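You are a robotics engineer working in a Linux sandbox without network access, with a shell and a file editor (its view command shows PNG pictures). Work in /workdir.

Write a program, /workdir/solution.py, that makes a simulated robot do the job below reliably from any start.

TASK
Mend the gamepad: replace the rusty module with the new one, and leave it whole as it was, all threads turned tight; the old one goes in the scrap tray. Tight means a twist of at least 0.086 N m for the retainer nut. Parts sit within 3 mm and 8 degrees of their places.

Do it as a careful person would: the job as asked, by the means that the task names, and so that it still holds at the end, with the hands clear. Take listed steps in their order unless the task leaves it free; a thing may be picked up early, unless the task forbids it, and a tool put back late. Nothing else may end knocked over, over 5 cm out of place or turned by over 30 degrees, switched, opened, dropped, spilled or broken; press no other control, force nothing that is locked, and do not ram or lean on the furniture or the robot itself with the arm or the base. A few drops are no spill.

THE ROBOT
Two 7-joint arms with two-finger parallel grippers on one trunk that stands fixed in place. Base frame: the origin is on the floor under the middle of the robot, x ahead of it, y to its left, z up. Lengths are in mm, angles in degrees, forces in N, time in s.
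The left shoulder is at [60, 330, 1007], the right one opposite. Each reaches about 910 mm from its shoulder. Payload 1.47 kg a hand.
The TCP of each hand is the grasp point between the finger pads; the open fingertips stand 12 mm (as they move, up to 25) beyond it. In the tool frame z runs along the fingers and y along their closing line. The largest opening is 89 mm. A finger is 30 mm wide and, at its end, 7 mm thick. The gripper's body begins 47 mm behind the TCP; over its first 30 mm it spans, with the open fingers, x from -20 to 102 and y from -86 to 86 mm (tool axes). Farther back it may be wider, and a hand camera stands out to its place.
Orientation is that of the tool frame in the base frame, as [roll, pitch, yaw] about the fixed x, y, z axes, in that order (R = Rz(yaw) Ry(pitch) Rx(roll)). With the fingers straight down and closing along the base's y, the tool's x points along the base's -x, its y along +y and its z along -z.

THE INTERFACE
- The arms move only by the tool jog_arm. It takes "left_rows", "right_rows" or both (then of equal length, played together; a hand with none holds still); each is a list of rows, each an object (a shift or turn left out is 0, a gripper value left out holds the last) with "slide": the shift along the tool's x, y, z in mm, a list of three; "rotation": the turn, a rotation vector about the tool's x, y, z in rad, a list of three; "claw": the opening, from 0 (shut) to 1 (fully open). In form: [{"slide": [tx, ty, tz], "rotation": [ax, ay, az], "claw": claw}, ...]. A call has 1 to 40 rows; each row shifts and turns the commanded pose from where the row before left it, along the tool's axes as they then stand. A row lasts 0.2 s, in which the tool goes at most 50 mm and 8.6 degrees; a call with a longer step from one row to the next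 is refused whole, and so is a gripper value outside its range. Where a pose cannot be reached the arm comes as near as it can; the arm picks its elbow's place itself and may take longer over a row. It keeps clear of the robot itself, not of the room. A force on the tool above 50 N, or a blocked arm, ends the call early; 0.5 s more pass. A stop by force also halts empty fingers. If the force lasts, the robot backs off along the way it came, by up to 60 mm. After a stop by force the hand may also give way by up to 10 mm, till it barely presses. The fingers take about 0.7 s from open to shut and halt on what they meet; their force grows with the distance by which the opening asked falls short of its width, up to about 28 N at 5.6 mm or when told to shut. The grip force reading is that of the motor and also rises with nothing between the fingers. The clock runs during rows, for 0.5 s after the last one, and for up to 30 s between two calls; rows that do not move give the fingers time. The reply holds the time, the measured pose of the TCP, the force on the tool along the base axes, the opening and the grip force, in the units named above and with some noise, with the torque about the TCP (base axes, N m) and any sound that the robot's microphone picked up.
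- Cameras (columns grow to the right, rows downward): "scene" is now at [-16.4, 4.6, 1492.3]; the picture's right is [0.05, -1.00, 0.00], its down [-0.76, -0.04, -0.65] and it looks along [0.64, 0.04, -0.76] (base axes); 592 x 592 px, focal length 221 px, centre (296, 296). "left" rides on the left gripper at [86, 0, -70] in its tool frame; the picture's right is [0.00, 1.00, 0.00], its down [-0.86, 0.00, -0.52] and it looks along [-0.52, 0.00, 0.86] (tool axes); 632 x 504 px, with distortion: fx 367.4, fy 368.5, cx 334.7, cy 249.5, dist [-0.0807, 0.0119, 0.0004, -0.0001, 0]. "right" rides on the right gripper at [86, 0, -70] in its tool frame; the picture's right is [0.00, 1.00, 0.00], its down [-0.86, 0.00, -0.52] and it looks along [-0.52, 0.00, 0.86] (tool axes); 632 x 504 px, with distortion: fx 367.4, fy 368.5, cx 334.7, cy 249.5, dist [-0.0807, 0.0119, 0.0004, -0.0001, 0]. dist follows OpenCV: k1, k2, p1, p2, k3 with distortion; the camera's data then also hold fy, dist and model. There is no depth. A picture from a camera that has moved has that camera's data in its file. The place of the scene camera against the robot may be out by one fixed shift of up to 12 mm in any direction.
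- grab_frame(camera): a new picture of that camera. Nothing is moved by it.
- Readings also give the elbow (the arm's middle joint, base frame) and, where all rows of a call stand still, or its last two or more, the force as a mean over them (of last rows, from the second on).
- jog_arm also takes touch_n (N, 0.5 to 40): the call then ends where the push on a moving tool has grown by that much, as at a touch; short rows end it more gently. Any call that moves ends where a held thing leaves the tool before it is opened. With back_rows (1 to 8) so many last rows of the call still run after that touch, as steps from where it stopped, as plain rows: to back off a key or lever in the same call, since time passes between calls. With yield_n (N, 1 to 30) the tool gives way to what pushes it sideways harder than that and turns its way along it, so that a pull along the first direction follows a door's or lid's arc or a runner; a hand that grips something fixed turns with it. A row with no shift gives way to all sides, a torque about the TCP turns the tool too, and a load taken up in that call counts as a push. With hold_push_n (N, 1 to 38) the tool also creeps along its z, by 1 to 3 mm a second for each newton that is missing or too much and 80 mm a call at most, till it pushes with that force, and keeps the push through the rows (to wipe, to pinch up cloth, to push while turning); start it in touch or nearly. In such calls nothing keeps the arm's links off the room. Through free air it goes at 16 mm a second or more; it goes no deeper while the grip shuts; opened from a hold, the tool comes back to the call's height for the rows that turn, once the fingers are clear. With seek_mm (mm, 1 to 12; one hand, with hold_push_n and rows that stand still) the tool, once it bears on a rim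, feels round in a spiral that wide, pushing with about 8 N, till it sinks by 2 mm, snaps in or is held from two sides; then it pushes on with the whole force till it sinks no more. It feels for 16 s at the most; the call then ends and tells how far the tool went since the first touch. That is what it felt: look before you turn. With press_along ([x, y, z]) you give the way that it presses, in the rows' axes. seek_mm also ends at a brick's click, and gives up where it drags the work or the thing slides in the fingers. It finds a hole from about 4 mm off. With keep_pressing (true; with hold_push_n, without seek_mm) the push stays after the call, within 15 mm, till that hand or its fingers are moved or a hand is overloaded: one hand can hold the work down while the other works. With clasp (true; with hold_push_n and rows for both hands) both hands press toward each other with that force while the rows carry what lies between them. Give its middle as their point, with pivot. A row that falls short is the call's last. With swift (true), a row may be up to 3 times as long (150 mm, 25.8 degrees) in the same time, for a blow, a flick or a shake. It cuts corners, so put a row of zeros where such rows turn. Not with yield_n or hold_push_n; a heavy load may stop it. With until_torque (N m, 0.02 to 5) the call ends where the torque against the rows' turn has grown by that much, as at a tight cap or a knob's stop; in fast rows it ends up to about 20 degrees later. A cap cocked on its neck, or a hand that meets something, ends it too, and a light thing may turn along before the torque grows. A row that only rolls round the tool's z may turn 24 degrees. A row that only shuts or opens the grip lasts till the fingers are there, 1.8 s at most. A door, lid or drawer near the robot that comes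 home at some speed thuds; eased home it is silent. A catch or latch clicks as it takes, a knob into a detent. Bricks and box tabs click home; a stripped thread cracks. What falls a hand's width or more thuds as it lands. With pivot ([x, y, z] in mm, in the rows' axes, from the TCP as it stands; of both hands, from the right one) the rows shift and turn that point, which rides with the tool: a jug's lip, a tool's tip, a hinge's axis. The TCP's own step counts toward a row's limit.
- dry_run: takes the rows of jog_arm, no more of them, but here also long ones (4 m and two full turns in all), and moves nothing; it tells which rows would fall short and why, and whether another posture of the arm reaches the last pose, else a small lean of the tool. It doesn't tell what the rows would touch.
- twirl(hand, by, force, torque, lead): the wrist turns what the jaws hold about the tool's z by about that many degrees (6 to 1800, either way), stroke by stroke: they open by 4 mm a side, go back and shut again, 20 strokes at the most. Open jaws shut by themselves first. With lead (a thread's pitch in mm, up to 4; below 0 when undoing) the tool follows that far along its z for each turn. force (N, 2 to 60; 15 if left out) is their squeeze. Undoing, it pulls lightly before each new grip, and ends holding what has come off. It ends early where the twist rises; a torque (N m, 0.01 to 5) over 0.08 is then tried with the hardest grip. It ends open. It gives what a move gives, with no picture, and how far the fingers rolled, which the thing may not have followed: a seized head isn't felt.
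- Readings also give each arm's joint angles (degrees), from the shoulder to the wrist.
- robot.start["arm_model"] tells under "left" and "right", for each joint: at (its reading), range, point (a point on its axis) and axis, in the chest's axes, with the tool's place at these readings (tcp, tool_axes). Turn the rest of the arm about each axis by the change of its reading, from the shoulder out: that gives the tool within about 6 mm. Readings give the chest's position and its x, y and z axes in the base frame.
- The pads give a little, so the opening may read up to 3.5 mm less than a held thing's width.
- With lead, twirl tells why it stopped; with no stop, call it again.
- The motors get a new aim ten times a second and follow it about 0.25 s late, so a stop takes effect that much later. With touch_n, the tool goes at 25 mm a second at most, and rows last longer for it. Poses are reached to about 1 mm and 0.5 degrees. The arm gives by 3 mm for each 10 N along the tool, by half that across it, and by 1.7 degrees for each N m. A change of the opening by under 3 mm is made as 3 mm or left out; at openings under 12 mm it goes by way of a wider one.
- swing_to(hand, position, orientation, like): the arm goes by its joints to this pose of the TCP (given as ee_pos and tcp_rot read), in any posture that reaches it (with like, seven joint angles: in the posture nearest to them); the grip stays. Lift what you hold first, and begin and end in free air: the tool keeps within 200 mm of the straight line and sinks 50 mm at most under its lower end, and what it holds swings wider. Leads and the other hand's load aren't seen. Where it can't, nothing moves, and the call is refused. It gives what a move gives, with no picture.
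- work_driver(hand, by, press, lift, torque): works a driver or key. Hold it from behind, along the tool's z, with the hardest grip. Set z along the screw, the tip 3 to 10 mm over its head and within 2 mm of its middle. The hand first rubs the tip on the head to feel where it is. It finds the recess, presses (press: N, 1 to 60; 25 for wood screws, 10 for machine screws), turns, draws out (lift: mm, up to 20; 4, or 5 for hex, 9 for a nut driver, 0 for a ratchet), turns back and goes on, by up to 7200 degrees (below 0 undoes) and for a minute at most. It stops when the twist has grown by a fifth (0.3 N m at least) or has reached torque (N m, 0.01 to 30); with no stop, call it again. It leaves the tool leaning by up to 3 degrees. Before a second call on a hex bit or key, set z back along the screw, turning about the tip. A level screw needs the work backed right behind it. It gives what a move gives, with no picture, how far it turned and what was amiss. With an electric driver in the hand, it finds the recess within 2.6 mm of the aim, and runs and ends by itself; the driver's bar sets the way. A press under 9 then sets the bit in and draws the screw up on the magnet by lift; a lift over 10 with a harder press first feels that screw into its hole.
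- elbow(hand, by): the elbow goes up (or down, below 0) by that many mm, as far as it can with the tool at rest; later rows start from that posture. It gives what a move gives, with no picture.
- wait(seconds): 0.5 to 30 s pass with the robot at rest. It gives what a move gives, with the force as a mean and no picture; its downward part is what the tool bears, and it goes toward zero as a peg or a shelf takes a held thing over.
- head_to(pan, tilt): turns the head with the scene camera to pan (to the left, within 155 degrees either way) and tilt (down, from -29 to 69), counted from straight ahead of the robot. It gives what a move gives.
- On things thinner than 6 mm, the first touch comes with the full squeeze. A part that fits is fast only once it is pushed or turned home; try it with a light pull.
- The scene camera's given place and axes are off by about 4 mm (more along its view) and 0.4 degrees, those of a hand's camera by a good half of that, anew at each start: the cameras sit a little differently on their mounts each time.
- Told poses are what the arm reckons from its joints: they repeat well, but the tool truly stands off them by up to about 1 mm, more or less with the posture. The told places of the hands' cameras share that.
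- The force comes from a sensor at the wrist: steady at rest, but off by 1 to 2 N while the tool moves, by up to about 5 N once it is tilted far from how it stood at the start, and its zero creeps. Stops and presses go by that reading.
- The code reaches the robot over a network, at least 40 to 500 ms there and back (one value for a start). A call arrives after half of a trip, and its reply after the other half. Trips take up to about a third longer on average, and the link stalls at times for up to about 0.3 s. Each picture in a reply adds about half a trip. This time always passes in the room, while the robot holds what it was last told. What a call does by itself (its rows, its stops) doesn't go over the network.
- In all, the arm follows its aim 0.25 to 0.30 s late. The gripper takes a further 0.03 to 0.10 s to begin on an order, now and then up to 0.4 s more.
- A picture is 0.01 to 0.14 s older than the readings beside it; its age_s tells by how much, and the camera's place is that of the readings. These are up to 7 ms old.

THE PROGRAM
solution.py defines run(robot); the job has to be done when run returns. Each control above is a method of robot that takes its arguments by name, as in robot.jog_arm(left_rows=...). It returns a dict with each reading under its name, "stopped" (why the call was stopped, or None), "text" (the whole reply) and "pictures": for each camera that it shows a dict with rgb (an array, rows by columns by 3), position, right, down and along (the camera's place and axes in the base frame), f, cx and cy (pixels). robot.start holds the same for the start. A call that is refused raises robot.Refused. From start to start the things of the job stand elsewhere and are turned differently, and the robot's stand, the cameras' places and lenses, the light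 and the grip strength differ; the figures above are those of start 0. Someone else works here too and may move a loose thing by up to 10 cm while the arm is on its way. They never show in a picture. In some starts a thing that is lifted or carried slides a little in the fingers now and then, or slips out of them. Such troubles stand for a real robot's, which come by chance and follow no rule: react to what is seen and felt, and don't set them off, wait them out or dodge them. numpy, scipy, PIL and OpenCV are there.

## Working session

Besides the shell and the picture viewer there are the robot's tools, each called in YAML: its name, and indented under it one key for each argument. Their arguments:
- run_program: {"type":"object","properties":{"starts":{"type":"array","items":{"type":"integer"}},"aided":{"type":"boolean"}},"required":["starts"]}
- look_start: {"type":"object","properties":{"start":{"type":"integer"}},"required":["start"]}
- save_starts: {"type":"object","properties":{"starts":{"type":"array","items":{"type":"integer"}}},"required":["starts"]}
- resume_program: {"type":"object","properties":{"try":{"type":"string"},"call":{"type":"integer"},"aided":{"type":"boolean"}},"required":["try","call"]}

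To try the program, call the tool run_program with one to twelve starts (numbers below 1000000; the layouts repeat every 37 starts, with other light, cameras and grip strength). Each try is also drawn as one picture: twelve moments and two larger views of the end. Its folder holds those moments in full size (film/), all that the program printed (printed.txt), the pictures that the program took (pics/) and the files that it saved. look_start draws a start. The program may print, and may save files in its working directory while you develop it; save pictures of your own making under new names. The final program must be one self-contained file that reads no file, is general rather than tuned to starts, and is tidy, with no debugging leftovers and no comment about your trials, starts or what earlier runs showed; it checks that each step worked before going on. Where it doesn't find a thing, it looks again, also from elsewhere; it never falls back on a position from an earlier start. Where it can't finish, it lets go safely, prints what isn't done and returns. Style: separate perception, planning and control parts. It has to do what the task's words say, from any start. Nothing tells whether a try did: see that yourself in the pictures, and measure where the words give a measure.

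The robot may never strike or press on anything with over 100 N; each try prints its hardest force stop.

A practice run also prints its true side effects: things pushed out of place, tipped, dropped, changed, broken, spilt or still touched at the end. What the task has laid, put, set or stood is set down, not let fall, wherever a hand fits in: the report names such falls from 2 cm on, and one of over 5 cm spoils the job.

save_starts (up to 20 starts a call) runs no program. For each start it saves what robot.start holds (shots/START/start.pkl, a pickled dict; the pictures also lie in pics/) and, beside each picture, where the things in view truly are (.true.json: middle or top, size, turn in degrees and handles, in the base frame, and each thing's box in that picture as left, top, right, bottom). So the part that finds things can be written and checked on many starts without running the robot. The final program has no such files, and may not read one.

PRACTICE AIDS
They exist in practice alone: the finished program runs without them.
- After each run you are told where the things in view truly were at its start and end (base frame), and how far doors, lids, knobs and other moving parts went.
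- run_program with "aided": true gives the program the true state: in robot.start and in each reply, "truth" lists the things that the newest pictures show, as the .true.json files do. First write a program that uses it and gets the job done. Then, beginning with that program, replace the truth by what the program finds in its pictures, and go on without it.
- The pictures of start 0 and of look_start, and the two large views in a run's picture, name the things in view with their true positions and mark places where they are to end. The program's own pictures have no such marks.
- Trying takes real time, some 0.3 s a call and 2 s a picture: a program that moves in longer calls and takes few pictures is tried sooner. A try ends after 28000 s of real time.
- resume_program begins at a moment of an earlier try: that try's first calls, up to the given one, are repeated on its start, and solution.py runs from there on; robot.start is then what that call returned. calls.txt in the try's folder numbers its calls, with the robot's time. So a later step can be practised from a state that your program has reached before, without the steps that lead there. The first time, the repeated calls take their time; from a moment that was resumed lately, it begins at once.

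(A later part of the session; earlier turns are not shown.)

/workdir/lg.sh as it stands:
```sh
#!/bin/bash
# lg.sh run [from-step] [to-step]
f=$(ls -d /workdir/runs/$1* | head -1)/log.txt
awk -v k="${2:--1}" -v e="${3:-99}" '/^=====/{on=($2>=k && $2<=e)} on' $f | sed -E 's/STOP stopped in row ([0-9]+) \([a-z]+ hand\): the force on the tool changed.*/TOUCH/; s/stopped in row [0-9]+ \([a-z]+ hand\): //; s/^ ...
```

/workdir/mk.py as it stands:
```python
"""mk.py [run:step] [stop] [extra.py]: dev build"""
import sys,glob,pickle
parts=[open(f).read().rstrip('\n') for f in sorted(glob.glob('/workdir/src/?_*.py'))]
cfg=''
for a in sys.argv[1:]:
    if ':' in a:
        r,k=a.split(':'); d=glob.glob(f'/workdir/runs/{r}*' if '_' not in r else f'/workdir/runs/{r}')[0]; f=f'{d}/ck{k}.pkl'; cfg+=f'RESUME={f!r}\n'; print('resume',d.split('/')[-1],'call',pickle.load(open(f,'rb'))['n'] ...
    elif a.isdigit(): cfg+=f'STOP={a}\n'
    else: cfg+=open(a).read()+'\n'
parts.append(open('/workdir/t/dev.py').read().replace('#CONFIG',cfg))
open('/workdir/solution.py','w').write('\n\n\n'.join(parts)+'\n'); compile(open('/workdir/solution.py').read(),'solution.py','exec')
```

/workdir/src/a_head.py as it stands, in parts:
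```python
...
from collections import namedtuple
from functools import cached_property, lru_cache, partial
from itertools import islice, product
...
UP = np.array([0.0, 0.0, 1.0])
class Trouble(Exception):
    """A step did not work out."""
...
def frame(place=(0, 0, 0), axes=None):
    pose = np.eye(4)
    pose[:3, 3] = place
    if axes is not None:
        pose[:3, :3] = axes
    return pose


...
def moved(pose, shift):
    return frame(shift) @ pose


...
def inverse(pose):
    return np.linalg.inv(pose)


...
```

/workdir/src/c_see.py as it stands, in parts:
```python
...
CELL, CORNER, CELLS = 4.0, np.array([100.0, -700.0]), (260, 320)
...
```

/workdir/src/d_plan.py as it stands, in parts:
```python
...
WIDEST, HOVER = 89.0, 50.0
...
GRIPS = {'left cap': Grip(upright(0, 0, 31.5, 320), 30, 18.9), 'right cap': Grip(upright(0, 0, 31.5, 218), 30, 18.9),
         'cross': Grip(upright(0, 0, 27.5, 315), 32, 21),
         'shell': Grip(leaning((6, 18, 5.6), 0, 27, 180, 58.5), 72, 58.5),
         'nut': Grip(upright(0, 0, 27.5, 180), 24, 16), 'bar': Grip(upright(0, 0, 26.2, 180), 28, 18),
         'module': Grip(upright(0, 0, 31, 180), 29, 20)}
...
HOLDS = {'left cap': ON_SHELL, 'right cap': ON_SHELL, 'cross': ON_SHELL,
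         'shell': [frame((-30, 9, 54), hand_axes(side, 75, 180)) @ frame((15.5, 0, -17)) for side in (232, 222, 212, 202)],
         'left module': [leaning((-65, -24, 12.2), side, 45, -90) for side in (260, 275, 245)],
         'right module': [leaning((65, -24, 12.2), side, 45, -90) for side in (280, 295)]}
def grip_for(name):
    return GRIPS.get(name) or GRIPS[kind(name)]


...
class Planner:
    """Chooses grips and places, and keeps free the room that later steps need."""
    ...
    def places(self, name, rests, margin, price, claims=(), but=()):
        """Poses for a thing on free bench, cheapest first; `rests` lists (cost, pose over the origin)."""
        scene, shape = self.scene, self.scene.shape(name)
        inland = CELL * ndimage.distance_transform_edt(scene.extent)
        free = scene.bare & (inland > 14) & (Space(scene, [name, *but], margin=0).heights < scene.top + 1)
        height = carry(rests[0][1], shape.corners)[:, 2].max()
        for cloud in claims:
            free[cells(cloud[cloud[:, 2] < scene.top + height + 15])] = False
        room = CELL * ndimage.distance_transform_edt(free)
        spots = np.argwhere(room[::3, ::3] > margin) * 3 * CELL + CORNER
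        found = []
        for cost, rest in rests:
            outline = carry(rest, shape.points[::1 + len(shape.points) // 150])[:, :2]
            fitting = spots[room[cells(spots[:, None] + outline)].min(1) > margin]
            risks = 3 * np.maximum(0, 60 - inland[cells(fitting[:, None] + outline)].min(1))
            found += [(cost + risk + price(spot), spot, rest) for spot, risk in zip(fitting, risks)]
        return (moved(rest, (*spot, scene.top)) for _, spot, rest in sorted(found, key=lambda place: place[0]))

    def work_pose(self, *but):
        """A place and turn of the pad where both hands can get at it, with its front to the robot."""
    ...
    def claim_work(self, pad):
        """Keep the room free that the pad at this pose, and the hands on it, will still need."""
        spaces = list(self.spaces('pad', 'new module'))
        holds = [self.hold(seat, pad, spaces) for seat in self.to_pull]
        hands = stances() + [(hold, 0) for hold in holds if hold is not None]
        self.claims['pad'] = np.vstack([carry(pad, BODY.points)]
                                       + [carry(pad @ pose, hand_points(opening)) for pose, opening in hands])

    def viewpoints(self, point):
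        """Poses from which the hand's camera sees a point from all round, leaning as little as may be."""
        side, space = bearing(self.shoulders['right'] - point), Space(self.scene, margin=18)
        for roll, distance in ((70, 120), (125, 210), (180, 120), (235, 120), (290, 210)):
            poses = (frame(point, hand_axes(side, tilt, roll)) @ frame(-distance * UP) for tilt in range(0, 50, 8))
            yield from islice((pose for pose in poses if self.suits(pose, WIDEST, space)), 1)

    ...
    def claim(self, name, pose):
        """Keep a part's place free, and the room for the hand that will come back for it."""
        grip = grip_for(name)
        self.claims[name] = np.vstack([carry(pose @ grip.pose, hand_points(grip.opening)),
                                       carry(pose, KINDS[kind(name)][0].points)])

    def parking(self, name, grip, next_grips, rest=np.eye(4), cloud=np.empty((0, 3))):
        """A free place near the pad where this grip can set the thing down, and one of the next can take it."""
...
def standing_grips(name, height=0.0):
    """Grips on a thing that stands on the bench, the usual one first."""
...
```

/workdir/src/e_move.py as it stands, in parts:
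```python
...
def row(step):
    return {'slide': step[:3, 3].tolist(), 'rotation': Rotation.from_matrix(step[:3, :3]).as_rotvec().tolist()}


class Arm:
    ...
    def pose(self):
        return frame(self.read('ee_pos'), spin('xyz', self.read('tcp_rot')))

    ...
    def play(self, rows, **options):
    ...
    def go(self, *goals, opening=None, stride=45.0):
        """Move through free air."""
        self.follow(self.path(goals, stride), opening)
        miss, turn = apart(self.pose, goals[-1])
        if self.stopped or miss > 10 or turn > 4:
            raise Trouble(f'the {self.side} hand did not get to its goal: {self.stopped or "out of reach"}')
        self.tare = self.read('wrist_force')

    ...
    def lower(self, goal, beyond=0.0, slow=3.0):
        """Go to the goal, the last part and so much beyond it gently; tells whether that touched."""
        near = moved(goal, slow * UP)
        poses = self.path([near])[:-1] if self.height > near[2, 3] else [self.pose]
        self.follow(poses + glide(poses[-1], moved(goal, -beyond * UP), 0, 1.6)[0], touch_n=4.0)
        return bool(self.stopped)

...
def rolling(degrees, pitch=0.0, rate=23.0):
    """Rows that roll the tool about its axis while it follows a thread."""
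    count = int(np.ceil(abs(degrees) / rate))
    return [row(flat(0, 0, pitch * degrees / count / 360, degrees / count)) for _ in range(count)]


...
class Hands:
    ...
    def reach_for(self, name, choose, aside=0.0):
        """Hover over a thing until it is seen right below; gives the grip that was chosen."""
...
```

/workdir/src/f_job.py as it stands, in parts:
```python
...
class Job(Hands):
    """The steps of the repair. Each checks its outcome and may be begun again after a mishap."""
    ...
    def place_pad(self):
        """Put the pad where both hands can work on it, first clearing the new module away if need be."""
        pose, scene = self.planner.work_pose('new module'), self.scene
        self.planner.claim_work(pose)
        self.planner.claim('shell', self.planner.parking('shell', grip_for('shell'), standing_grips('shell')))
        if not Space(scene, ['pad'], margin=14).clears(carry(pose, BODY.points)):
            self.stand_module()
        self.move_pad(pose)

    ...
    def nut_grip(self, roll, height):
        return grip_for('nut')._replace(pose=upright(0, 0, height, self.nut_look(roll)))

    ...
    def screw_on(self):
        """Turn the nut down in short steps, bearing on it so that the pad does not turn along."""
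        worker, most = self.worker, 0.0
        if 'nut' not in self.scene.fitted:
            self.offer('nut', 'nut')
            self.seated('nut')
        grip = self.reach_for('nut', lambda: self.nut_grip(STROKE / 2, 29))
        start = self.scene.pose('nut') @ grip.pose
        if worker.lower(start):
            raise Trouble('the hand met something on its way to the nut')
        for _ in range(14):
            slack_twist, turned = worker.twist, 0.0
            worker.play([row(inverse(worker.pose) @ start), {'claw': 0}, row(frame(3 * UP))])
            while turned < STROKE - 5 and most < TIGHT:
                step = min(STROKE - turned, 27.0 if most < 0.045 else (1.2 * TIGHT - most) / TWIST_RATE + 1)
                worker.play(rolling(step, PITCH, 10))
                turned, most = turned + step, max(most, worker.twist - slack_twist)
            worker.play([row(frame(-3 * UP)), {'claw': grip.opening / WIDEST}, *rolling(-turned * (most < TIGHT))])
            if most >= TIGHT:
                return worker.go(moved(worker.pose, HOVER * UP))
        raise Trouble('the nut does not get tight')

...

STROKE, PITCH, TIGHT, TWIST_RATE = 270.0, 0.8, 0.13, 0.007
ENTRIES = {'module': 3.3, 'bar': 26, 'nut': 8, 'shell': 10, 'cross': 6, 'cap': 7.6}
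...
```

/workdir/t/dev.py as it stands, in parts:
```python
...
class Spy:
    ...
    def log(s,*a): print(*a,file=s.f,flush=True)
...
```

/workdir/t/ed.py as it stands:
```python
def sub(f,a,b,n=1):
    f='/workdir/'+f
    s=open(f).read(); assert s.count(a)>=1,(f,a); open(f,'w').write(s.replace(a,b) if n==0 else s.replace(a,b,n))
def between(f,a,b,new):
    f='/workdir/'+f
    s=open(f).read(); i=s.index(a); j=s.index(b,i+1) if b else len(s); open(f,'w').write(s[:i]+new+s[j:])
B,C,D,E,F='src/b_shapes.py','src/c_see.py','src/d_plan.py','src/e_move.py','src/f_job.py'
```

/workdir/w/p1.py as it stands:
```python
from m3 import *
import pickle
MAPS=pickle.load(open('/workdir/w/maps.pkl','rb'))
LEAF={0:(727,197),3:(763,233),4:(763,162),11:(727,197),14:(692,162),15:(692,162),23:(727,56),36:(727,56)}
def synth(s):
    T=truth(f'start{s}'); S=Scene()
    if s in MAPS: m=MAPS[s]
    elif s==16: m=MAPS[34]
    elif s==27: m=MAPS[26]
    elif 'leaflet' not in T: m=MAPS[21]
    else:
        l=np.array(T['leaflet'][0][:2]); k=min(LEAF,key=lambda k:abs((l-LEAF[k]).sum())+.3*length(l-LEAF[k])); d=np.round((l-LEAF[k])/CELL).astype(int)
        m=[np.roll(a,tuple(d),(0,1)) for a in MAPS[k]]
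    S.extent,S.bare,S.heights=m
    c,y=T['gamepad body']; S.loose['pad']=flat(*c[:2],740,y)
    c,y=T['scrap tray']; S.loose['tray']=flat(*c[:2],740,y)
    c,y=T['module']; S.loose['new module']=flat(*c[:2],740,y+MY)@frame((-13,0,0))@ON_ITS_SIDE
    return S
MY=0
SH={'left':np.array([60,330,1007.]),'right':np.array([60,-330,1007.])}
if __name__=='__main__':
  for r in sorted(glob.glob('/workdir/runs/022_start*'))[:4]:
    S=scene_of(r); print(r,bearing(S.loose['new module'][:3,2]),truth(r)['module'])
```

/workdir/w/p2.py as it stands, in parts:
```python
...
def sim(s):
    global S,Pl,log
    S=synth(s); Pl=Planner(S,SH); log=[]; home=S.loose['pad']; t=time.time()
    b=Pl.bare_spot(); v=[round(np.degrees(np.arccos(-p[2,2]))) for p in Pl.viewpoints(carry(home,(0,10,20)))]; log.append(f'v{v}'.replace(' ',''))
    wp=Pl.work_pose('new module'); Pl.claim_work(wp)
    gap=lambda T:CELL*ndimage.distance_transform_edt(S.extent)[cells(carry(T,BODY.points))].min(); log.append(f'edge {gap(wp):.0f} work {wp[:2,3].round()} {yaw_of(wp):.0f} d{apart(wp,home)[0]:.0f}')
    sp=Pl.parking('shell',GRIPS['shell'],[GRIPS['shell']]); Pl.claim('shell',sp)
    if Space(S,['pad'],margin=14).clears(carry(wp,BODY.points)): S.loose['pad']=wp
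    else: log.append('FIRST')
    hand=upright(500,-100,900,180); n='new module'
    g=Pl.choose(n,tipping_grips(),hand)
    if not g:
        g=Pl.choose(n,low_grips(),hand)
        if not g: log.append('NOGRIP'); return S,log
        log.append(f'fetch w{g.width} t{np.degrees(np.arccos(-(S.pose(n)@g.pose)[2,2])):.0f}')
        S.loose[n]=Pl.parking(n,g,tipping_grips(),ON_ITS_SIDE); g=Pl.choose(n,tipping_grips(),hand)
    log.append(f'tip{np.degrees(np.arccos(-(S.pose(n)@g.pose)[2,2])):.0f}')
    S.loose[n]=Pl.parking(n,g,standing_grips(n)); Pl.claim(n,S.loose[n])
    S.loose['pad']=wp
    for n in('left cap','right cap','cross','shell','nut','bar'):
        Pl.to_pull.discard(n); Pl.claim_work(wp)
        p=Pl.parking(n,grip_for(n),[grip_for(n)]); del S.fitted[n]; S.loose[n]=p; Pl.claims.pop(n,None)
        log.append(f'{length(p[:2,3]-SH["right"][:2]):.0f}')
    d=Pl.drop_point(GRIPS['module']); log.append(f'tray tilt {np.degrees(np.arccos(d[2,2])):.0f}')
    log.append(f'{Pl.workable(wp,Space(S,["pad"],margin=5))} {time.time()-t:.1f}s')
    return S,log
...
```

View /workdir/v/a.png

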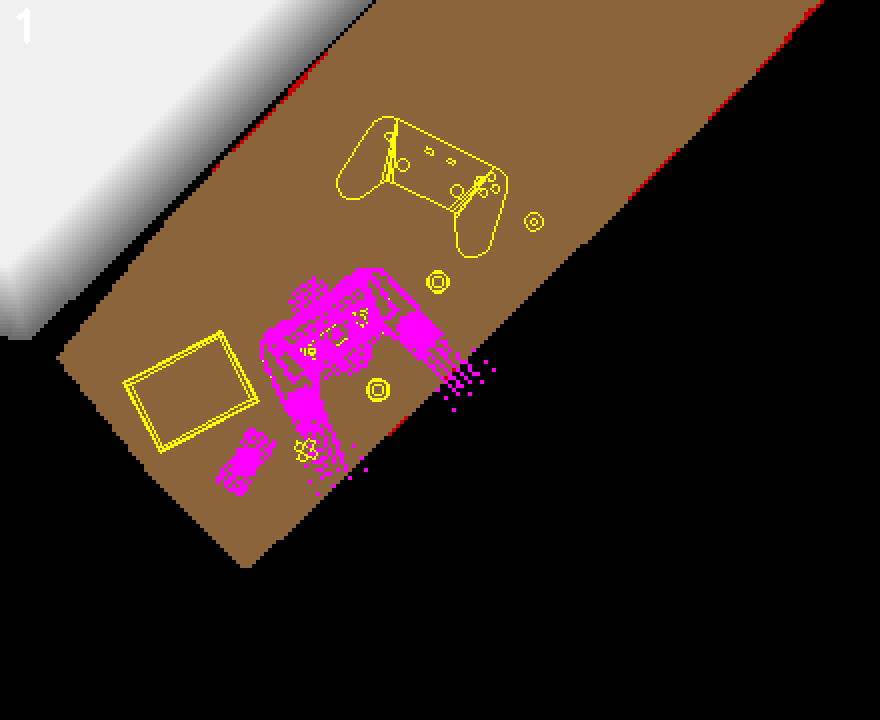

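```bash
cd /workdir && PYTHONPATH=t python3 - <<'EOF'
from ed import *
sub(D,'''    def viewpoints(self''','''    def reserve(self, pad):
        """Before the pad goes to this pose, keep room for the work on it and for its two big parts."""
        later = Planner(copy(self.scene), self.shoulders)
        later.scene.loose = {'pad': pad, 'tray': self.scene.pose('tray')}
        for name, seats in (('bar', {'left module', 'right module'}), ('shell', set(HOLDS) - {'left cap', 'right cap', 'cross'})):
            later.to_pull = seats
            later.claim_work(pad)
            later.claim(name, later.parking(name, grip_for(name), standing_grips(name)))
        self.claims = later.claims
        self.claim_work(pad)

    def viewpoints(self''')
sub('src/a_head.py','from functools','from copy import copy\nfrom functools')
sub(F,"""        self.planner.claim_work(pose)
        self.planner.claim('shell', self.planner.parking('shell', grip_for('shell'), standing_grips('shell')))
""","""        self.planner.reserve(pose)
""")
sub(D,"np.argwhere(room[::3, ::3] > margin) * 3 * CELL + CORNER","np.argwhere(room[::2, ::2] > margin) * 2 * CELL + CORNER")
sub('w/p2.py',"wp=Pl.work_pose('new module'); Pl.claim_work(wp)","wp=Pl.work_pose('new module'); Pl.reserve(wp)")
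sub('w/p2.py',"    sp=Pl.parking('shell',GRIPS['shell'],[GRIPS['shell']]); Pl.claim('shell',sp)\n","")
sub('w/p2.py',"; log.append(f'v{v}'.replace(' ',''))","")
EOF
cd w && python3 p2.py | cut -c1-130
```

```text
0 edge 76 work [620. -60.] -94 d18 fetch w20 t35 tip55 535 639 519 696 500 554 tray tilt 0 True 3.6s
1 edge 45 work [620.  -4.] -56 d60 fetch w20 t20 tip55 592 690 627 763 633 587 tray tilt 0 True 3.1s
2 edge 57 work [ 612. -220.] -112 d27 fetch w20 t0 tip35 572 479 602 674 627 506 tray tilt 0 True 2.9s
3 edge 34 work [500.  68.] -89 d65 tip55 622 589 647 704 584 542 tray tilt 8 True 3.3s
4 edge 34 work [ 668. -164.] -103 d32 FIRST tip35 509 672 538 736 610 579 tray tilt 0 True 2.8s
5 edge 62 work [ 580. -108.] -103 d67 tip35 597 622 555 657 479 526 tray tilt 0 True 3.5s
6 edge 37 work [628. -20.] -60 d128 FIRST fetch w20 t35 tip55 590 571 580 806 632 693 tray tilt 0 True 5.7s
7 edge 45 work [ 660. -140.] -104 d20 FIRST fetch w20 t35 tip55 538 621 543 740 508 574 tray tilt 0 True 4.4s
8 edge 62 work [ 596. -124.] -104 d56 fetch w20 t0 tip35 611 463 593 670 481 536 tray tilt 0 True 4.2s
9 edge 62 work [ 588. -116.] -102 d25 fetch w20 t20 tip55 501 571 459 663 484 529 tray tilt 0 True 3.9s
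10 edge 62 work [ 572. -100.] -100 d58 fetch w20 t0 tip35 564 594 494 663 591 511 tray tilt 0 True 3.9s
11 edge 62 work [588. -44.] -96 d22 fetch w40 t45 tip35 536 537 505 690 581 538 tray tilt 0 True 3.2s
12 edge 74 work [620. -60.] -97 d38 tip55 532 509 518 710 607 547 tray tilt 0 True 2.6s
13 edge 57 work [ 644. -108.] -106 d99 fetch w40 t35 tip55 546 602 627 714 504 554 tray tilt 0 True 3.1s
14 edge 62 work [ 588. -116.] -104 d78 fetch w20 t0 tip35 512 609 487 663 618 532 tray tilt 0 True 4.1s
15 edge 76 work [500.  -4.] -86 d44 tip55 572 619 610 663 495 508 tray tilt 0 True 3.1s
16 edge 73 work [ 500. -148.] -73 d46 FIRST fetch w20 t20 tip35 485 569 439 660 611 564 tray tilt 0 True 13.5s
17 edge 54 work [516.  12.] -90 d109 tip55 551 492 589 655 582 530 tray tilt 8 True 3.0s
18 edge 74 work [620. -60.] -98 d22 fetch w20 t35 tip55 572 553 523 691 500 547 tray tilt 0 True 2.9s
19 edge 59 work [588.  12.] -88 d13 FIRST fetch w40 t20 tip55 588 600 612 701 531 576 tray tilt 8 True 3.2s
20 edge 31 work [620. -52.] -100 d108 fetch w20 t35 tip55 615 661 529 718 607 566 tray tilt 0 True 3.4s
21 edge 54 work [596.  36.] -59 d75 tip55 594 619 660 733 578 576 tray tilt 24 True 2.7s
22 edge 57 work [ 652. -116.] -97 d52 fetch w20 t35 tip55 518 607 627 720 676 573 tray tilt 0 True 2.8s
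23 edge 37 work [ 628. -268.] -119 d59 FIRST fetch w20 t0 tip55 591 472 628 696 476 533 tray tilt 0 True 3.1s
24 edge 57 work [596.  36.] -56 d94 fetch w40 t35 tip55 594 690 576 756 585 653 tray tilt 16 True 2.7s
25 edge 59 work [ 604. -212.] -111 d32 FIRST fetch w40 t0 tip55 500 579 551 674 619 501 tray tilt 0 True 2.5s
26 edge 44 work [636. -36.] -69 d75 FIRST tip55 601 504 653 794 585 575 tray tilt 0 True 3.4s
27 edge 32 work [452. -44.] -78 d235 tip55 542 626 605 702 446 565 tray tilt 0 True 2.3s
28 edge 68 work [612. -60.] -102 d79 fetch w20 t20 tip55 559 536 628 685 498 544 tray tilt 0 True 3.1s
29 edge 43 work [524. -12.] -90 d79 fetch w20 t0 tip55 516 574 583 650 547 505 tray tilt 0 True 3.4s
30 edge 62 work [ 628. -156.] -105 d35 fetch w20 t20 tip55 519 622 498 702 486 541 tray tilt 0 True 3.8s
31 edge 59 work [ 644. -172.] -105 d6 fetch w20 t35 tip35 500 629 510 710 485 546 tray tilt 0 True 3.8s
32 edge 54 work [596.  -4.] -89 d41 fetch w20 t35 tip35 589 582 625 705 590 556 tray tilt 0 True 3.0s
33 edge 59 work [ 660. -124.] -91 d25 fetch w40 t20 tip55 614 655 519 726 547 570 tray tilt 0 True 2.8s
34 edge 64 work [ 468. -172.] -84 d84 tip35 534 523 585 647 483 541 tray tilt 0 True 16.5s
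35 edge 57 work [628. -44.] -73 d139 FIRST fetch w20 t35 tip35 569 606 558 733 520 559 tray tilt 8 True 3.5s
36 edge 54 work [ 612. -228.] -110 d38 fetch w40 t20 tip35 511 476 602 696 616 504 tray tilt 0 True 3.3s
```

```bash
cd /workdir && cat > t/x2.py <<'EOF'
def strip(self):
    w=self.worker
    grip=self.reach_for('nut', lambda: self.nut_grip(STROKE/2, 28))
    start=self.scene.pose('nut')@grip.pose
    w.lower(start)
    for k in range(3):
        w.play([row(inverse(w.pose)@start),{'claw':0},row(frame(4*UP)),row(frame(4*UP))])
        for i in range(9): w.play(rolling(7,0,10))
        w.play([row(frame(-8*UP)),{'claw':24/89},*rolling(-43)])
Job.steps=lambda self:[None]*15+[('strip',partial(strip,self))]
EOF
python3 mk.py 035_start5:15 t/x2.py
```

```text
resume 035_start5 call 368
```

resume_program:
  try: "035_start5"
  call: 368

```text
start 5: the program ran to its end; ended at 705 s after 36 calls; force stops 0; side effects: none; picture: runs/038_start5/film.png
truly, at the start (base frame, mm): gamepad body middle [637.0, -144.0, 766.0], turned -70.0 degrees; module middle [492.0, 103.0, 750.0], turned 108.0 degrees; top shell middle [637.0, -144.0, 770.0], turned -70.0 degrees; direction cross middle [644.0, -83.0, 791.0], turned -70.0 degrees; thumb cap middle [635.0, -113.0, 795.0], turned -70.0 degrees; thumb cap middle [656.0, -169.0, 795.0], turned -70.0 degrees; scrap tray top [424.0, 19.0, 744.0], turned -34.0 degrees; scrap tray middle [424.0, 19.0, 751.0], turned -34.0 degrees; leaflet middle [692.0, 162.0, 873.0], turned -45.0 degrees
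truly, at the end (base frame, mm): gamepad body middle [584.0, -114.0, 766.0], turned -98.0 degrees; retainer bar middle [593.0, -115.0, 770.0], turned -99.0 degrees; module middle [597.0, -85.0, 774.0], turned 81.0 degrees; module middle [588.0, -145.0, 774.0], turned -98.0 degrees; retainer nut middle [592.0, -115.0, 777.0], turned 168.0 degrees; top shell middle [711.0, -183.0, 756.0], turned -102.0 degrees; direction cross middle [652.0, -15.0, 745.0], turned 118.0 degrees; thumb cap middle [628.0, -280.0, 748.0], turned -102.0 degrees; thumb cap middle [677.0, -316.0, 748.0], turned -102.0 degrees; rusty module middle [422.0, 15.0, 764.0], turned 56.0 degrees; scrap tray top [424.0, 20.0, 744.0], turned -34.0 degrees; scrap tray middle [424.0, 20.0, 751.0], turned -34.0 degrees; leaflet middle [692.0, 162.0, 873.0], turned -45.0 degrees; leaflet middle [1002.0, -144.0, 873.0], turned 135.0 degrees
done to step 16
```

```bash
cd /workdir && ./lg.sh 038 15 16 | sed -E 's/.* F //' | tr '\n' ';'
```

```text
===== 15 strip call 368;[-0.3 0.3 0.0] Mz 0.03 w 24.1  q [-8 32 36 100 -22 55 -121] el 1233;    see pad [ 584.  -113.3  739.4] -99.5 share 0.79 [0.5 0.6 0. ];[-0.2 0.4 0.3] Mz 0.03 w 24.1  ;[-7.7 -2.8 15.1] Mz -0.05 w 16.4  ;[-6.6 -3.8 13.9] Mz 0.12 w 15.6  ;[-5.2 -4.3 12.7] Mz 0.24 w 16.4  ;[-4.3 -3.9 10.6] Mz 0.21 w 16.8  ;[-4.6 -3.7 10.7] Mz 0.17 w 16.8  ;[-4.9 -5.6 10.8] Mz 0.13 w 16.8  ;[-4.5 -4.2 11.0] Mz 0.07 w 16.4  ;[-5.3 -4.1 11.3] Mz 0.05 w 16.0  ;[-5.4 -5.0 11.5] Mz 0.31 w 16.0  ;[-5.3 -4.6 11.5] Mz 0.28 w 16.4  ;[-0.4 0.1 0.1] Mz 0.03 w 24.4  ;[-7.5 -3.7 12.3] Mz -0.04 w 16.4  ;[-5.3 -3.4 11.5] Mz 0.11 w 15.6  ;[-4.2 -4.1 9.8] Mz 0.24 w 16.4  ;[-5.2 -4.8 10.9] Mz 0.27 w 16.8  ;[-4.9 -3.9 10.2] Mz 0.21 w 16.8  ;[-4.9 -4.7 10.1] Mz 0.18 w 16.8  ;[-3.9 -3.2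 9.6] Mz 0.09 w 16.8  ;[-4.9 -4.1 10.7] Mz 0.03 w 16.0  ;[-4.3 -3.3 10.1] Mz 0.22 w 16.0  ;[-3.7 -2.8 9.6] Mz 0.29 w 16.4  ;[-0.6 0.5 0.2] Mz 0.02 w 24.4  ;[-7.6 -3.1 14.8] Mz -0.03 w 16.4  ;[-3.7 -2.7 12.0] Mz 0.0 w 16.0  ;[-4.3 -2.6 11.6] Mz 0.25 w 16.0  ;[-2.7 -2.5 9.9] Mz 0.25 w 16.4  ;[-4.9 -3.3 10.9] Mz 0.23 w 16.8  ;[-3.6 -2.1 10.7] Mz 0.16 w 16.8  ;[-3.9 -3.6 10.5] Mz 0.13 w 16.8  ;[-4.2 -3.0 10.5] Mz 0.05 w 16.4  ;[-3.5 -1.6 10.7] Mz 0.14 w 15.6  ;[-6.0 -3.2 11.7] Mz 0.33 w 16.4  ;[-0.4 0.3 0.2] Mz 0.02 w 24.4  ;mount [ 1.2  -0.06  0.14 -0.22 -0.19  0.01] top 739.4;===== 16 end call 404;
```

```bash
cd /workdir && PYTHONPATH=t python3 - <<'EOF'
from ed import *
between(F,"        for _ in range(14):\n            slack_twist","        raise Trouble('the nut does not get tight')","""        for _ in range(14):
            idle, turned = worker.twist, 0.0
            worker.play([row(inverse(worker.pose) @ start), {'claw': 0}, row(frame(4 * UP))])
            while turned < STROKE - 5 and twist < TIGHT:
                step = min(STROKE - turned, 27.0 if twist < 0.035 else 8.0)
                worker.play(rolling(step, PITCH, 10))
                turned, twist = turned + step, worker.twist - idle
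            worker.play([row(frame(-4 * UP)), {'claw': grip.opening / WIDEST}, *rolling(-turned * (twist < TIGHT))])
            if twist >= TIGHT:
                return worker.go(moved(worker.pose, HOVER * UP))
""")
sub(F,"worker, most = self.worker, 0.0","worker, twist = self.worker, 0.0")
sub(F,"STROKE, PITCH, TIGHT, TWIST_RATE = 270.0, 0.8, 0.13, 0.007","STROKE, PITCH, TIGHT = 270.0, 0.8, 0.13")
EOF
python3 mk.py
```

```text
(no output)
```

run_program:
  starts: [1,4,6,16,21,26]
  aided: true

```text
start 1: the program ran to its end; ended at 882 s after 465 calls; force stops 0; side effects: none; picture: runs/039_start1/film.png
truly, at the start (base frame, mm): gamepad body middle [626.0, -64.0, 766.0], turned -7.0 degrees; module middle [780.0, -112.0, 750.0], turned 16.0 degrees; top shell middle [626.0, -64.0, 770.0], turned -7.0 degrees; direction cross middle [574.0, -29.0, 791.0], turned -7.0 degrees; thumb cap middle [597.0, -51.0, 795.0], turned -7.0 degrees; thumb cap middle [657.0, -58.0, 795.0], turned -7.0 degrees; scrap tray top [566.0, 147.0, 744.0], turned -62.0 degrees; scrap tray middle [566.0, 147.0, 751.0], turned -62.0 degrees
truly, at the end (base frame, mm): gamepad body middle [625.0, -63.0, 766.0], turned -6.0 degrees; top shell middle [625.0, -63.0, 770.0], turned -6.0 degrees; direction cross middle [574.0, -29.0, 791.0], turned -8.0 degrees; thumb cap middle [596.0, -51.0, 795.0], turned -13.0 degrees; thumb cap middle [656.0, -58.0, 795.0], turned -5.0 degrees; rusty module middle [558.0, 143.0, 764.0], turned 28.0 degrees; scrap tray top [567.0, 148.0, 744.0], turned -62.0 degrees
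done to step 20

start 4: the program ran to its end; ended at 721 s after 401 calls; force stops 0; side effects: none; picture: runs/039_start4/film.png
truly, at the start (base frame, mm): gamepad body middle [699.0, -158.0, 766.0], turned -127.0 degrees; module middle [653.0, -87.0, 750.0], turned -131.0 degrees; top shell middle [699.0, -158.0, 770.0], turned -127.0 degrees; direction cross middle [754.0, -130.0, 791.0], turned -127.0 degrees; thumb cap middle [724.0, -139.0, 795.0], turned -127.0 degrees; thumb cap middle [688.0, -187.0, 795.0], turned -127.0 degrees; scrap tray top [570.0, -2.0, 744.0], turned 176.0 degrees; scrap tray middle [570.0, -2.0, 751.0], turned 176.0 degrees; leaflet middle [763.0, 162.0, 873.0], turned -45.0 degrees
truly, at the end (base frame, mm): gamepad body middle [674.0, -162.0, 766.0], turned -100.0 degrees; retainer bar middle [683.0, -164.0, 770.0], turned -100.0 degrees; module middle [688.0, -134.0, 774.0], turned 80.0 degrees; module middle [678.0, -193.0, 774.0], turned -100.0 degrees; top shell middle [674.0, -162.0, 770.0], turned -100.0 degrees; direction cross middle [733.0, -212.0, 745.0], turned -142.0 degrees; thumb cap middle [685.0, -284.0, 748.0], turned -62.0 degrees; thumb cap middle [724.0, -317.0, 748.0], turned -101.0 degrees; rusty module middle [571.0, 0.0, 764.0], turned -97.0 degrees; scrap tray top [570.0, -2.0, 744.0], turned 176.0 degrees; scrap tray middle [570.0, -2.0, 751.0], turned 176.0 degrees; leaflet middle [763.0, 162.0, 873.0], turned -45.0 degrees; leaflet middle [1072.0, -144.0, 873.0], turned 135.0 degrees
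Mishap: no grip suits the cross.
Mishap: no grip suits the cross.
Mishap: no grip suits the cross.
Mishap: no grip suits the cross.
FAILED step 16 fit the cross Trouble('it went wrong four times')

start 6: the program ran to its end; ended at 498 s after 266 calls; force stops 0; side effects: gp body is still touched; picture: runs/039_start6/film.png
truly, at the start (base frame, mm): gamepad body middle [701.0, -125.0, 766.0], turned -5.0 degrees; module middle [839.0, -182.0, 750.0], turned 11.0 degrees; top shell middle [701.0, -125.0, 770.0], turned -5.0 degrees; direction cross middle [649.0, -92.0, 791.0], turned -5.0 degrees; thumb cap middle [672.0, -114.0, 795.0], turned -5.0 degrees; thumb cap middle [732.0, -119.0, 795.0], turned -5.0 degrees; scrap tray top [538.0, 109.0, 744.0], turned 176.0 degrees; scrap tray middle [538.0, 109.0, 751.0], turned 176.0 degrees
truly, at the end (base frame, mm): gamepad body middle [622.0, -38.0, 766.0], turned -84.0 degrees; retainer bar middle [539.0, -43.0, 742.0], turned -44.0 degrees; module middle [469.0, 35.0, 760.0], turned -90.0 degrees; module middle [634.0, -67.0, 774.0], turned -84.0 degrees; retainer nut middle [531.0, 22.0, 745.0], turned -177.0 degrees; top shell middle [733.0, -84.0, 756.0], turned -107.0 degrees; direction cross middle [739.0, -195.0, 745.0], turned -108.0 degrees; thumb cap middle [644.0, -171.0, 748.0], turned -112.0 degrees; thumb cap middle [692.0, -194.0, 748.0], turned -87.0 degrees; rusty module middle [628.0, -7.0, 774.0], turned -83.0 degrees; scrap tray top [538.0, 109.0, 744.0], turned 176.0 degrees; scrap tray middle [538.0, 109.0, 751.0], turned 176.0 degrees; leaflet middle [798.0, 197.0, 873.0], turned -45.0 degrees
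Mishap: the load slipped out of the fingers.
Mishap: the hand met something on its way to the left module.
Mishap: the hand met something on its way to the left module.
Mishap: the hand met something on its way to the left module.
Mishap: the hand met something on its way to the left module.
FAILED step 11 scrap the rusty module Trouble('it went wrong four times')

start 16: the program ran to its end; ended at 153 s after 35 calls; force stops 0; side effects: none; picture: runs/039_start16/film.png
truly, at the start (base frame, mm): gamepad body middle [541.0, -127.0, 766.0], turned -59.0 degrees; module middle [734.0, -53.0, 750.0], turned 81.0 degrees; top shell middle [541.0, -127.0, 770.0], turned -59.0 degrees; direction cross middle [537.0, -66.0, 791.0], turned -59.0 degrees; thumb cap middle [533.0, -97.0, 795.0], turned -59.0 degrees; thumb cap middle [565.0, -148.0, 795.0], turned -59.0 degrees; scrap tray top [379.0, -163.0, 744.0], turned 9.0 degrees; leaflet middle [425.0, 104.0, 873.0], turned 0.0 degrees; scrap tray middle [379.0, -163.0, 751.0], turned 9.0 degrees; pulley sheave middle [395.0, 285.0, 749.0], turned 180.0 degrees; pulley sheave middle [490.0, 285.0, 749.0], turned 180.0 degrees; flanged bearing middle [433.0, 370.0, 748.0], turned 180.0 degrees; flanged bearing middle [495.0, 370.0, 748.0], turned 180.0 degrees
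truly, at the end (base frame, mm): gamepad body middle [541.0, -127.0, 766.0], turned -59.0 degrees; module middle [734.0, -53.0, 750.0], turned 81.0 degrees; top shell middle [541.0, -127.0, 770.0], turned -59.0 degrees; direction cross middle [537.0, -66.0, 791.0], turned -59.0 degrees; thumb cap middle [533.0, -97.0, 795.0], turned -59.0 degrees; thumb cap middle [565.0, -148.0, 795.0], turned -59.0 degrees; scrap tray top [379.0, -163.0, 744.0], turned 9.0 degrees; knurled nut middle [420.0, 445.0, 747.0], turned -180.0 degrees; flanged bearing middle [433.0, 370.0, 748.0], turned 180.0 degrees; knurled nut middle [490.0, 445.0, 747.0], turned -180.0 degrees; flanged bearing middle [495.0, 370.0, 748.0], turned 180.0 degrees; pulley sheave middle [395.0, 285.0, 749.0], turned 180.0 degrees; leaflet middle [425.0, 104.0, 873.0], turned 0.0 degrees; pulley sheave middle [490.0, 285.0, 749.0], turned 180.0 degrees; scrap tray middle [379.0, -163.0, 751.0], turned 9.0 degrees
Mishap: there is no room to work on the pad.
Mishap: there is no room to work on the pad.
Mishap: there is no room to work on the pad.
Mishap: there is no room to work on the pad.
FAILED step 2 put the pad to hand Trouble('it went wrong four times')

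start 21: the program ran to its end; ended at 75 s after 45 calls; force stops 0; side effects: gp shell is still touched; picture: runs/039_start21/film.png
truly, at the start (base frame, mm): gamepad body middle [668.0, 15.0, 766.0], turned -90.0 degrees; module middle [848.0, -215.0, 750.0], turned -138.0 degrees; top shell middle [668.0, 15.0, 770.0], turned -90.0 degrees; direction cross middle [696.0, 70.0, 791.0], turned -90.0 degrees; thumb cap middle [677.0, 45.0, 795.0], turned -90.0 degrees; thumb cap middle [678.0, -15.0, 795.0], turned -90.0 degrees; scrap tray top [609.0, 215.0, 744.0], turned -50.0 degrees; scrap tray middle [609.0, 215.0, 751.0], turned -50.0 degrees
truly, at the end (base frame, mm): gamepad body middle [598.0, 33.0, 766.0], turned -57.0 degrees; module middle [848.0, -215.0, 750.0], turned -138.0 degrees; top shell middle [598.0, 33.0, 770.0], turned -57.0 degrees; direction cross middle [592.0, 95.0, 791.0], turned -57.0 degrees; thumb cap middle [590.0, 63.0, 795.0], turned -57.0 degrees; thumb cap middle [622.0, 13.0, 795.0], turned -57.0 degrees; scrap tray top [609.0, 215.0, 744.0], turned -50.0 degrees; scrap tray middle [609.0, 215.0, 751.0], turned -50.0 degrees; leaflet middle [833.0, 232.0, 873.0], turned -45.0 degrees
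Mishap: the pad did not come to rest on the bench.
Mishap: the pad did not come to rest on the bench.
Mishap: the pad did not come to rest on the bench.
Mishap: the pad did not come to rest on the bench.
FAILED step 2 put the pad to hand Trouble('it went wrong four times')

start 26: the program ran to its end; ended at 701 s after 364 calls; force stops 0; side effects: none; picture: runs/039_start26/film.png
truly, at the start (base frame, mm): gamepad body middle [693.0, 12.0, 766.0], turned 7.0 degrees; module middle [554.0, 15.0, 750.0], turned -136.0 degrees; top shell middle [693.0, 12.0, 770.0], turned 7.0 degrees; direction cross middle [634.0, 33.0, 791.0], turned 7.0 degrees; thumb cap middle [662.0, 17.0, 795.0], turned 7.0 degrees; thumb cap middle [721.0, 24.0, 795.0], turned 7.0 degrees; scrap tray top [432.0, -22.0, 744.0], turned -9.0 degrees; leaflet middle [575.0, 254.0, 873.0], turned 0.0 degrees; scrap tray middle [432.0, -22.0, 751.0], turned -9.0 degrees; pulley sheave middle [545.0, 435.0, 749.0], turned 180.0 degrees; flanged bearing middle [583.0, 520.0, 748.0], turned 180.0 degrees; flanged bearing middle [645.0, 520.0, 748.0], turned 180.0 degrees
truly, at the end (base frame, mm): gamepad body middle [627.0, -29.0, 766.0], turned -68.0 degrees; retainer bar middle [636.0, -25.0, 770.0], turned -68.0 degrees; module middle [625.0, 2.0, 774.0], turned 113.0 degrees; module middle [647.0, -54.0, 774.0], turned -68.0 degrees; retainer nut middle [636.0, -26.0, 777.0], turned -154.0 degrees; top shell middle [805.0, -35.0, 756.0], turned -150.0 degrees; direction cross middle [531.0, 44.0, 745.0], turned -135.0 degrees; thumb cap middle [717.0, -108.0, 748.0], turned -11.0 degrees; thumb cap middle [685.0, -130.0, 748.0], turned -148.0 degrees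; rusty module middle [434.0, -18.0, 764.0], turned -99.0 degrees; scrap tray top [432.0, -22.0, 744.0], turned -9.0 degrees; scrap tray middle [432.0, -22.0, 751.0], turned -9.0 degrees; leaflet middle [570.0, 261.0, 873.0], turned -2.0 degrees; pulley sheave middle [545.0, 435.0, 749.0], turned 180.0 degrees; flanged bearing middle [583.0, 520.0, 748.0], turned 180.0 degrees; knurled nut middle [570.0, 595.0, 747.0], turned -180.0 degrees
Mishap: no grip suits the shell.
Mishap: no grip suits the shell.
Mishap: no grip suits the shell.
Mishap: no grip suits the shell.
FAILED step 15 fit the shell Trouble('it went wrong four times')
```

```bash
cd /workdir; python3 sm.py 039 | cut -c1-220; echo; ./lg.sh 039_start21 1 2 | head -32
```

```text
## 039_start1 last step 20 pull {4: 12, 5: 9, 6: 0, 7: 13, 11: 0} Mz 0.13 unscrew calls 15
   hold {4: [-8, 7, 42], 7: [-4, 3, 38], 11: [-7, 4, 43]}
   seat 12:pr1.5,pr-0.8,pr-0.9 13:pr0.1 14:pr4.6 15:pr1.2,pr-0.5 16:pr4.7,fe0.2,pr-0.2 17:pr6.2,fe-0.4,pr0.3 18:pr6.7,fe-3.4,pr0.6
   heard 12:shift:snap 14:screw_on:pop,screw_on:snap 15:press:snap 16:feel_in:snap 17:shift:snap 18:press:snap
    16: 390 persist>push_on>offer>feel_in R t 745.7 [628.7, 39.0, 813.0] STOP stopped in row 2 (right hand): it sank and bears again, or is held fro the right tool went since the
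    17: 416 persist>push_on>offer>feel_in R t 788.7 [604.5, -43.6, 816.8] STOP stopped in row 2 (right hand): it sank and bears again, or is held fro the right tool went since th
    18: 440 persist>push_on>offer>feel_in R t 838.5 [609.5, 17.1, 815.2] STOP stopped in row 2 (right hand): it sank and bears again, or is held fro the right tool went since the
## 039_start16 last step 2 pull {} Mz 0 unscrew calls 0
   hold {}
   seat
   heard
    2: MISHAP there is no room to work on the pad
    2: MISHAP there is no room to work on the pad
    2: MISHAP there is no room to work on the pad
    2: MISHAP there is no room to work on the pad
## 039_start21 last step 2 pull {} Mz 0 unscrew calls 0
   hold {}
   seat
   heard
    2: MISHAP the pad did not come to rest on the bench
    2: MISHAP the pad did not come to rest on the bench
    2: MISHAP the pad did not come to rest on the bench
    2: MISHAP the pad did not come to rest on the bench
## 039_start26 last step 15 pull {4: 8, 5: 12, 6: 8, 7: 13, 11: 1} Mz 0.12 unscrew calls 17
   hold {4: [-8, 5, 40], 7: [-6, 2, 39], 11: [-9, 5, 43]}
   seat 12:pr6.2,fe2.4,pr-0.8,pr-0.7 13:pr12.0,fe-0.1 14:pr4.9
   heard 4:shift:pop, pop,lift_off:snap 12:feel_in:snap
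   low 12:new module 0.49
    12: 204 fit_module>push_on>offer>feel_in R t 461.7 [624.9, 3.8, 786.1] STOP stopped in row 2 (right hand): it sank and bears again, or is held fro the right tool went since t
    13: 240 persist>lay_bar>offer>feel_in R t 518.3 [635.6, -25.3, 792.9] STOP stopped in row 2 (right hand): it sank and bears again, or is held fro the right tool went since th
    15: MISHAP no grip suits the shell
    15: MISHAP no grip suits the shell
    15: MISHAP no grip suits the shell
    15: MISHAP no grip suits the shell
## 039_start4 last step 16 pull {4: 9, 5: 18, 6: 0, 7: 12, 11: 0} Mz 0.16 unscrew calls 15
   hold {4: [-8, 7, 36], 7: [-10, 9, 38], 11: [-7, 6, 40]}
   seat 12:pr2.3,pr-0.4,pr-0.7 13:pr-0.0 14:pr4.8 15:pr6.6,fe1.0,pr-0.6
   heard 12:lower:snap 14:screw_on:pop,screw_on:snap 15:press:snap
   low 6:pad 0.53 14:nut 0.47 15:pad 0.52 15:pad 0.5
    4: 56 take_off>pull_off>bear_down>press L t 108.6 [643.4, -159.1, 803.4] STOP stopped in row 6 (left hand): the arm was blocked (hand on something o stops so far: 1 q [34, 5
    16: MISHAP no grip suits the cross
    16: MISHAP no grip suits the cross
    16: MISHAP no grip suits the cross
    16: MISHAP no grip suits the cross
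## 039_start6 last step 11 pull {4: 14, 5: 10, 6: 0, 7: 16} Mz 0 unscrew calls 17
   hold {4: [-9, 7, 41], 7: [-11, 4, 41], 11: [-7, 6, 43]}
   seat
   heard 5:shift:pop, pop,lift_off:snap
    2: 29 move_pad>set_down>travel>go R t 56.6 [665.4, -77.0, 811.0] STOP stopped in row 8 (right hand): the held thing left the tool; the comma q [23, 46, -1, 76, 0, 58, 84] el
    2: MISHAP the load slipped out of the fingers
    11: MISHAP the hand met something on its way to the left module
    11: MISHAP the hand met something on its way to the left module
    11: MISHAP the hand met something on its way to the left module
    11: MISHAP the hand met something on its way to the left module

===== 1 gauge the bench call 11
12 travel>go R [595.6 -12.3 804.7] F [0.3 0.0 -0.1] Mz 0.01 w 0.0  q [23 40 10 87 -8 53 124] el 1197
13 gauge>lower R [596.1 -11.4 764.6] F [0.0 -0.4 0.2] Mz 0.01 w 0.0 TOUCH
14 travel>go R [662.8 6.4 878.5] F [0.1 -0.4 -0.4] Mz 0.01 w 88.8  q [1 53 48 70 -41 66 -91] el 1156
16 travel>go R [626.0 -15.6 961.2] F [0.1 0.2 -1.0] Mz 0.0 w 88.8  q [-8 31 47 91 -29 53 -38] el 1239
18 travel>go R [662.9 6.9 877.9] F [0.0 0.2 -0.7] Mz 0.0 w 88.8  q [10 46 30 72 -25 60 13] el 1176
20 travel>go R [662.6 5.3 879.6] F [0.0 -0.1 -0.6] Mz -0.01 w 88.8  q [15 45 22 72 -18 59 64] el 1181
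22 travel>go R [626.2 -14.1 961.0] F [0.1 0.2 -0.5] Mz -0.01 w 88.8  q [18 24 14 92 -8 49 115] el 1253
===== 2 put the pad to hand call 23
24 travel>go R [687.1 12.3 836.4] F [0.2 -0.2 0.6] Mz 0.02 w 71.5  q [-8 63 52 70 -24 52 -58] el 1111
    see pad [668.8  14.7 739.7] -89.8 share 0.94 [-0.   0.5  0. ]
26 take>lower R [686.9 12.7 785.3] F [0.3 -0.3 0.7] Mz 0.02 w 71.5  
27 take>grip R [686.8 12.7 785.4] F [0.1 -0.3 0.8] Mz 0.01 w 58.0  
      TRUE load pad off(tool) [-1.2 -1.9  1.3] tilt 0 yaw -90.0 at [669.0 14.0 778.0]
28 pick>shift R [687.1 12.4 798.0] F [0.3 0.0 -2.6] Mz 0.01 w 58.0  
      TRUE load pad off(tool) [-14.3  -1.9  19.6] tilt 1 yaw -60.0 at [598.0 33.0 768.0]
29 travel>go R [612.9 43.8 810.1] F [0.3 -0.5 -2.0] Mz -0.01 w 58.0  q [-6 67 56 68 -26 65 -83] el 1095
30 set_down>lower R [612.8 44.6 808.2] F [0.6 -0.5 -1.6] Mz -0.01 w 58.0 TOUCH
MISHAP the pad did not come to rest on the bench
32 recover>shift R [612.4 44.1 857.9] F [0.4 -0.6 -1.9] Mz -0.01 w 58.0  
33 travel>go R [612.7 44.4 809.9] F [0.5 -0.2 -1.7] Mz 0.01 w 58.0  q [-5 67 56 67 -25 66 -85] el 1095
34 set_down>lower R [613.4 44.7 808.0] F [0.5 -0.4 -1.0] Mz -0.01 w 58.0 TOUCH
MISHAP the pad did not come to rest on the bench
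36 recover>shift R [612.8 44.1 858.0] F [0.6 -0.6 -1.8] Mz 0.0 w 58.0  
37 travel>go R [611.8 44.3 810.1] F [0.5 -0.2 -1.7] Mz 0.0 w 58.0  q [-4 66 55 67 -24 66 -86] el 1097
38 set_down>lower R [612.2 44.5 808.1] F [0.7 -0.2 -1.1] Mz 0.03 w 58.0 TOUCH
MISHAP the pad did not come to rest on the bench
40 recover>shift R [611.8 43.8 857.7] F [0.4 -0.4 -1.9] Mz -0.01 w 58.0  
41 travel>go R [612.4 44.1 810.1] F [0.4 -0.1 -2.0] Mz 0.01 w 58.0  q [-4 66 54 67 -23 66 -86] el 1098
42 set_down>lower R [612.3 44.6 808.0] F [0.1 -0.8 -1.5] Mz -0.02 w 58.0 TOUCH
MISHAP the pad did not come to rest on the bench
Traceback (most recent call last):
```

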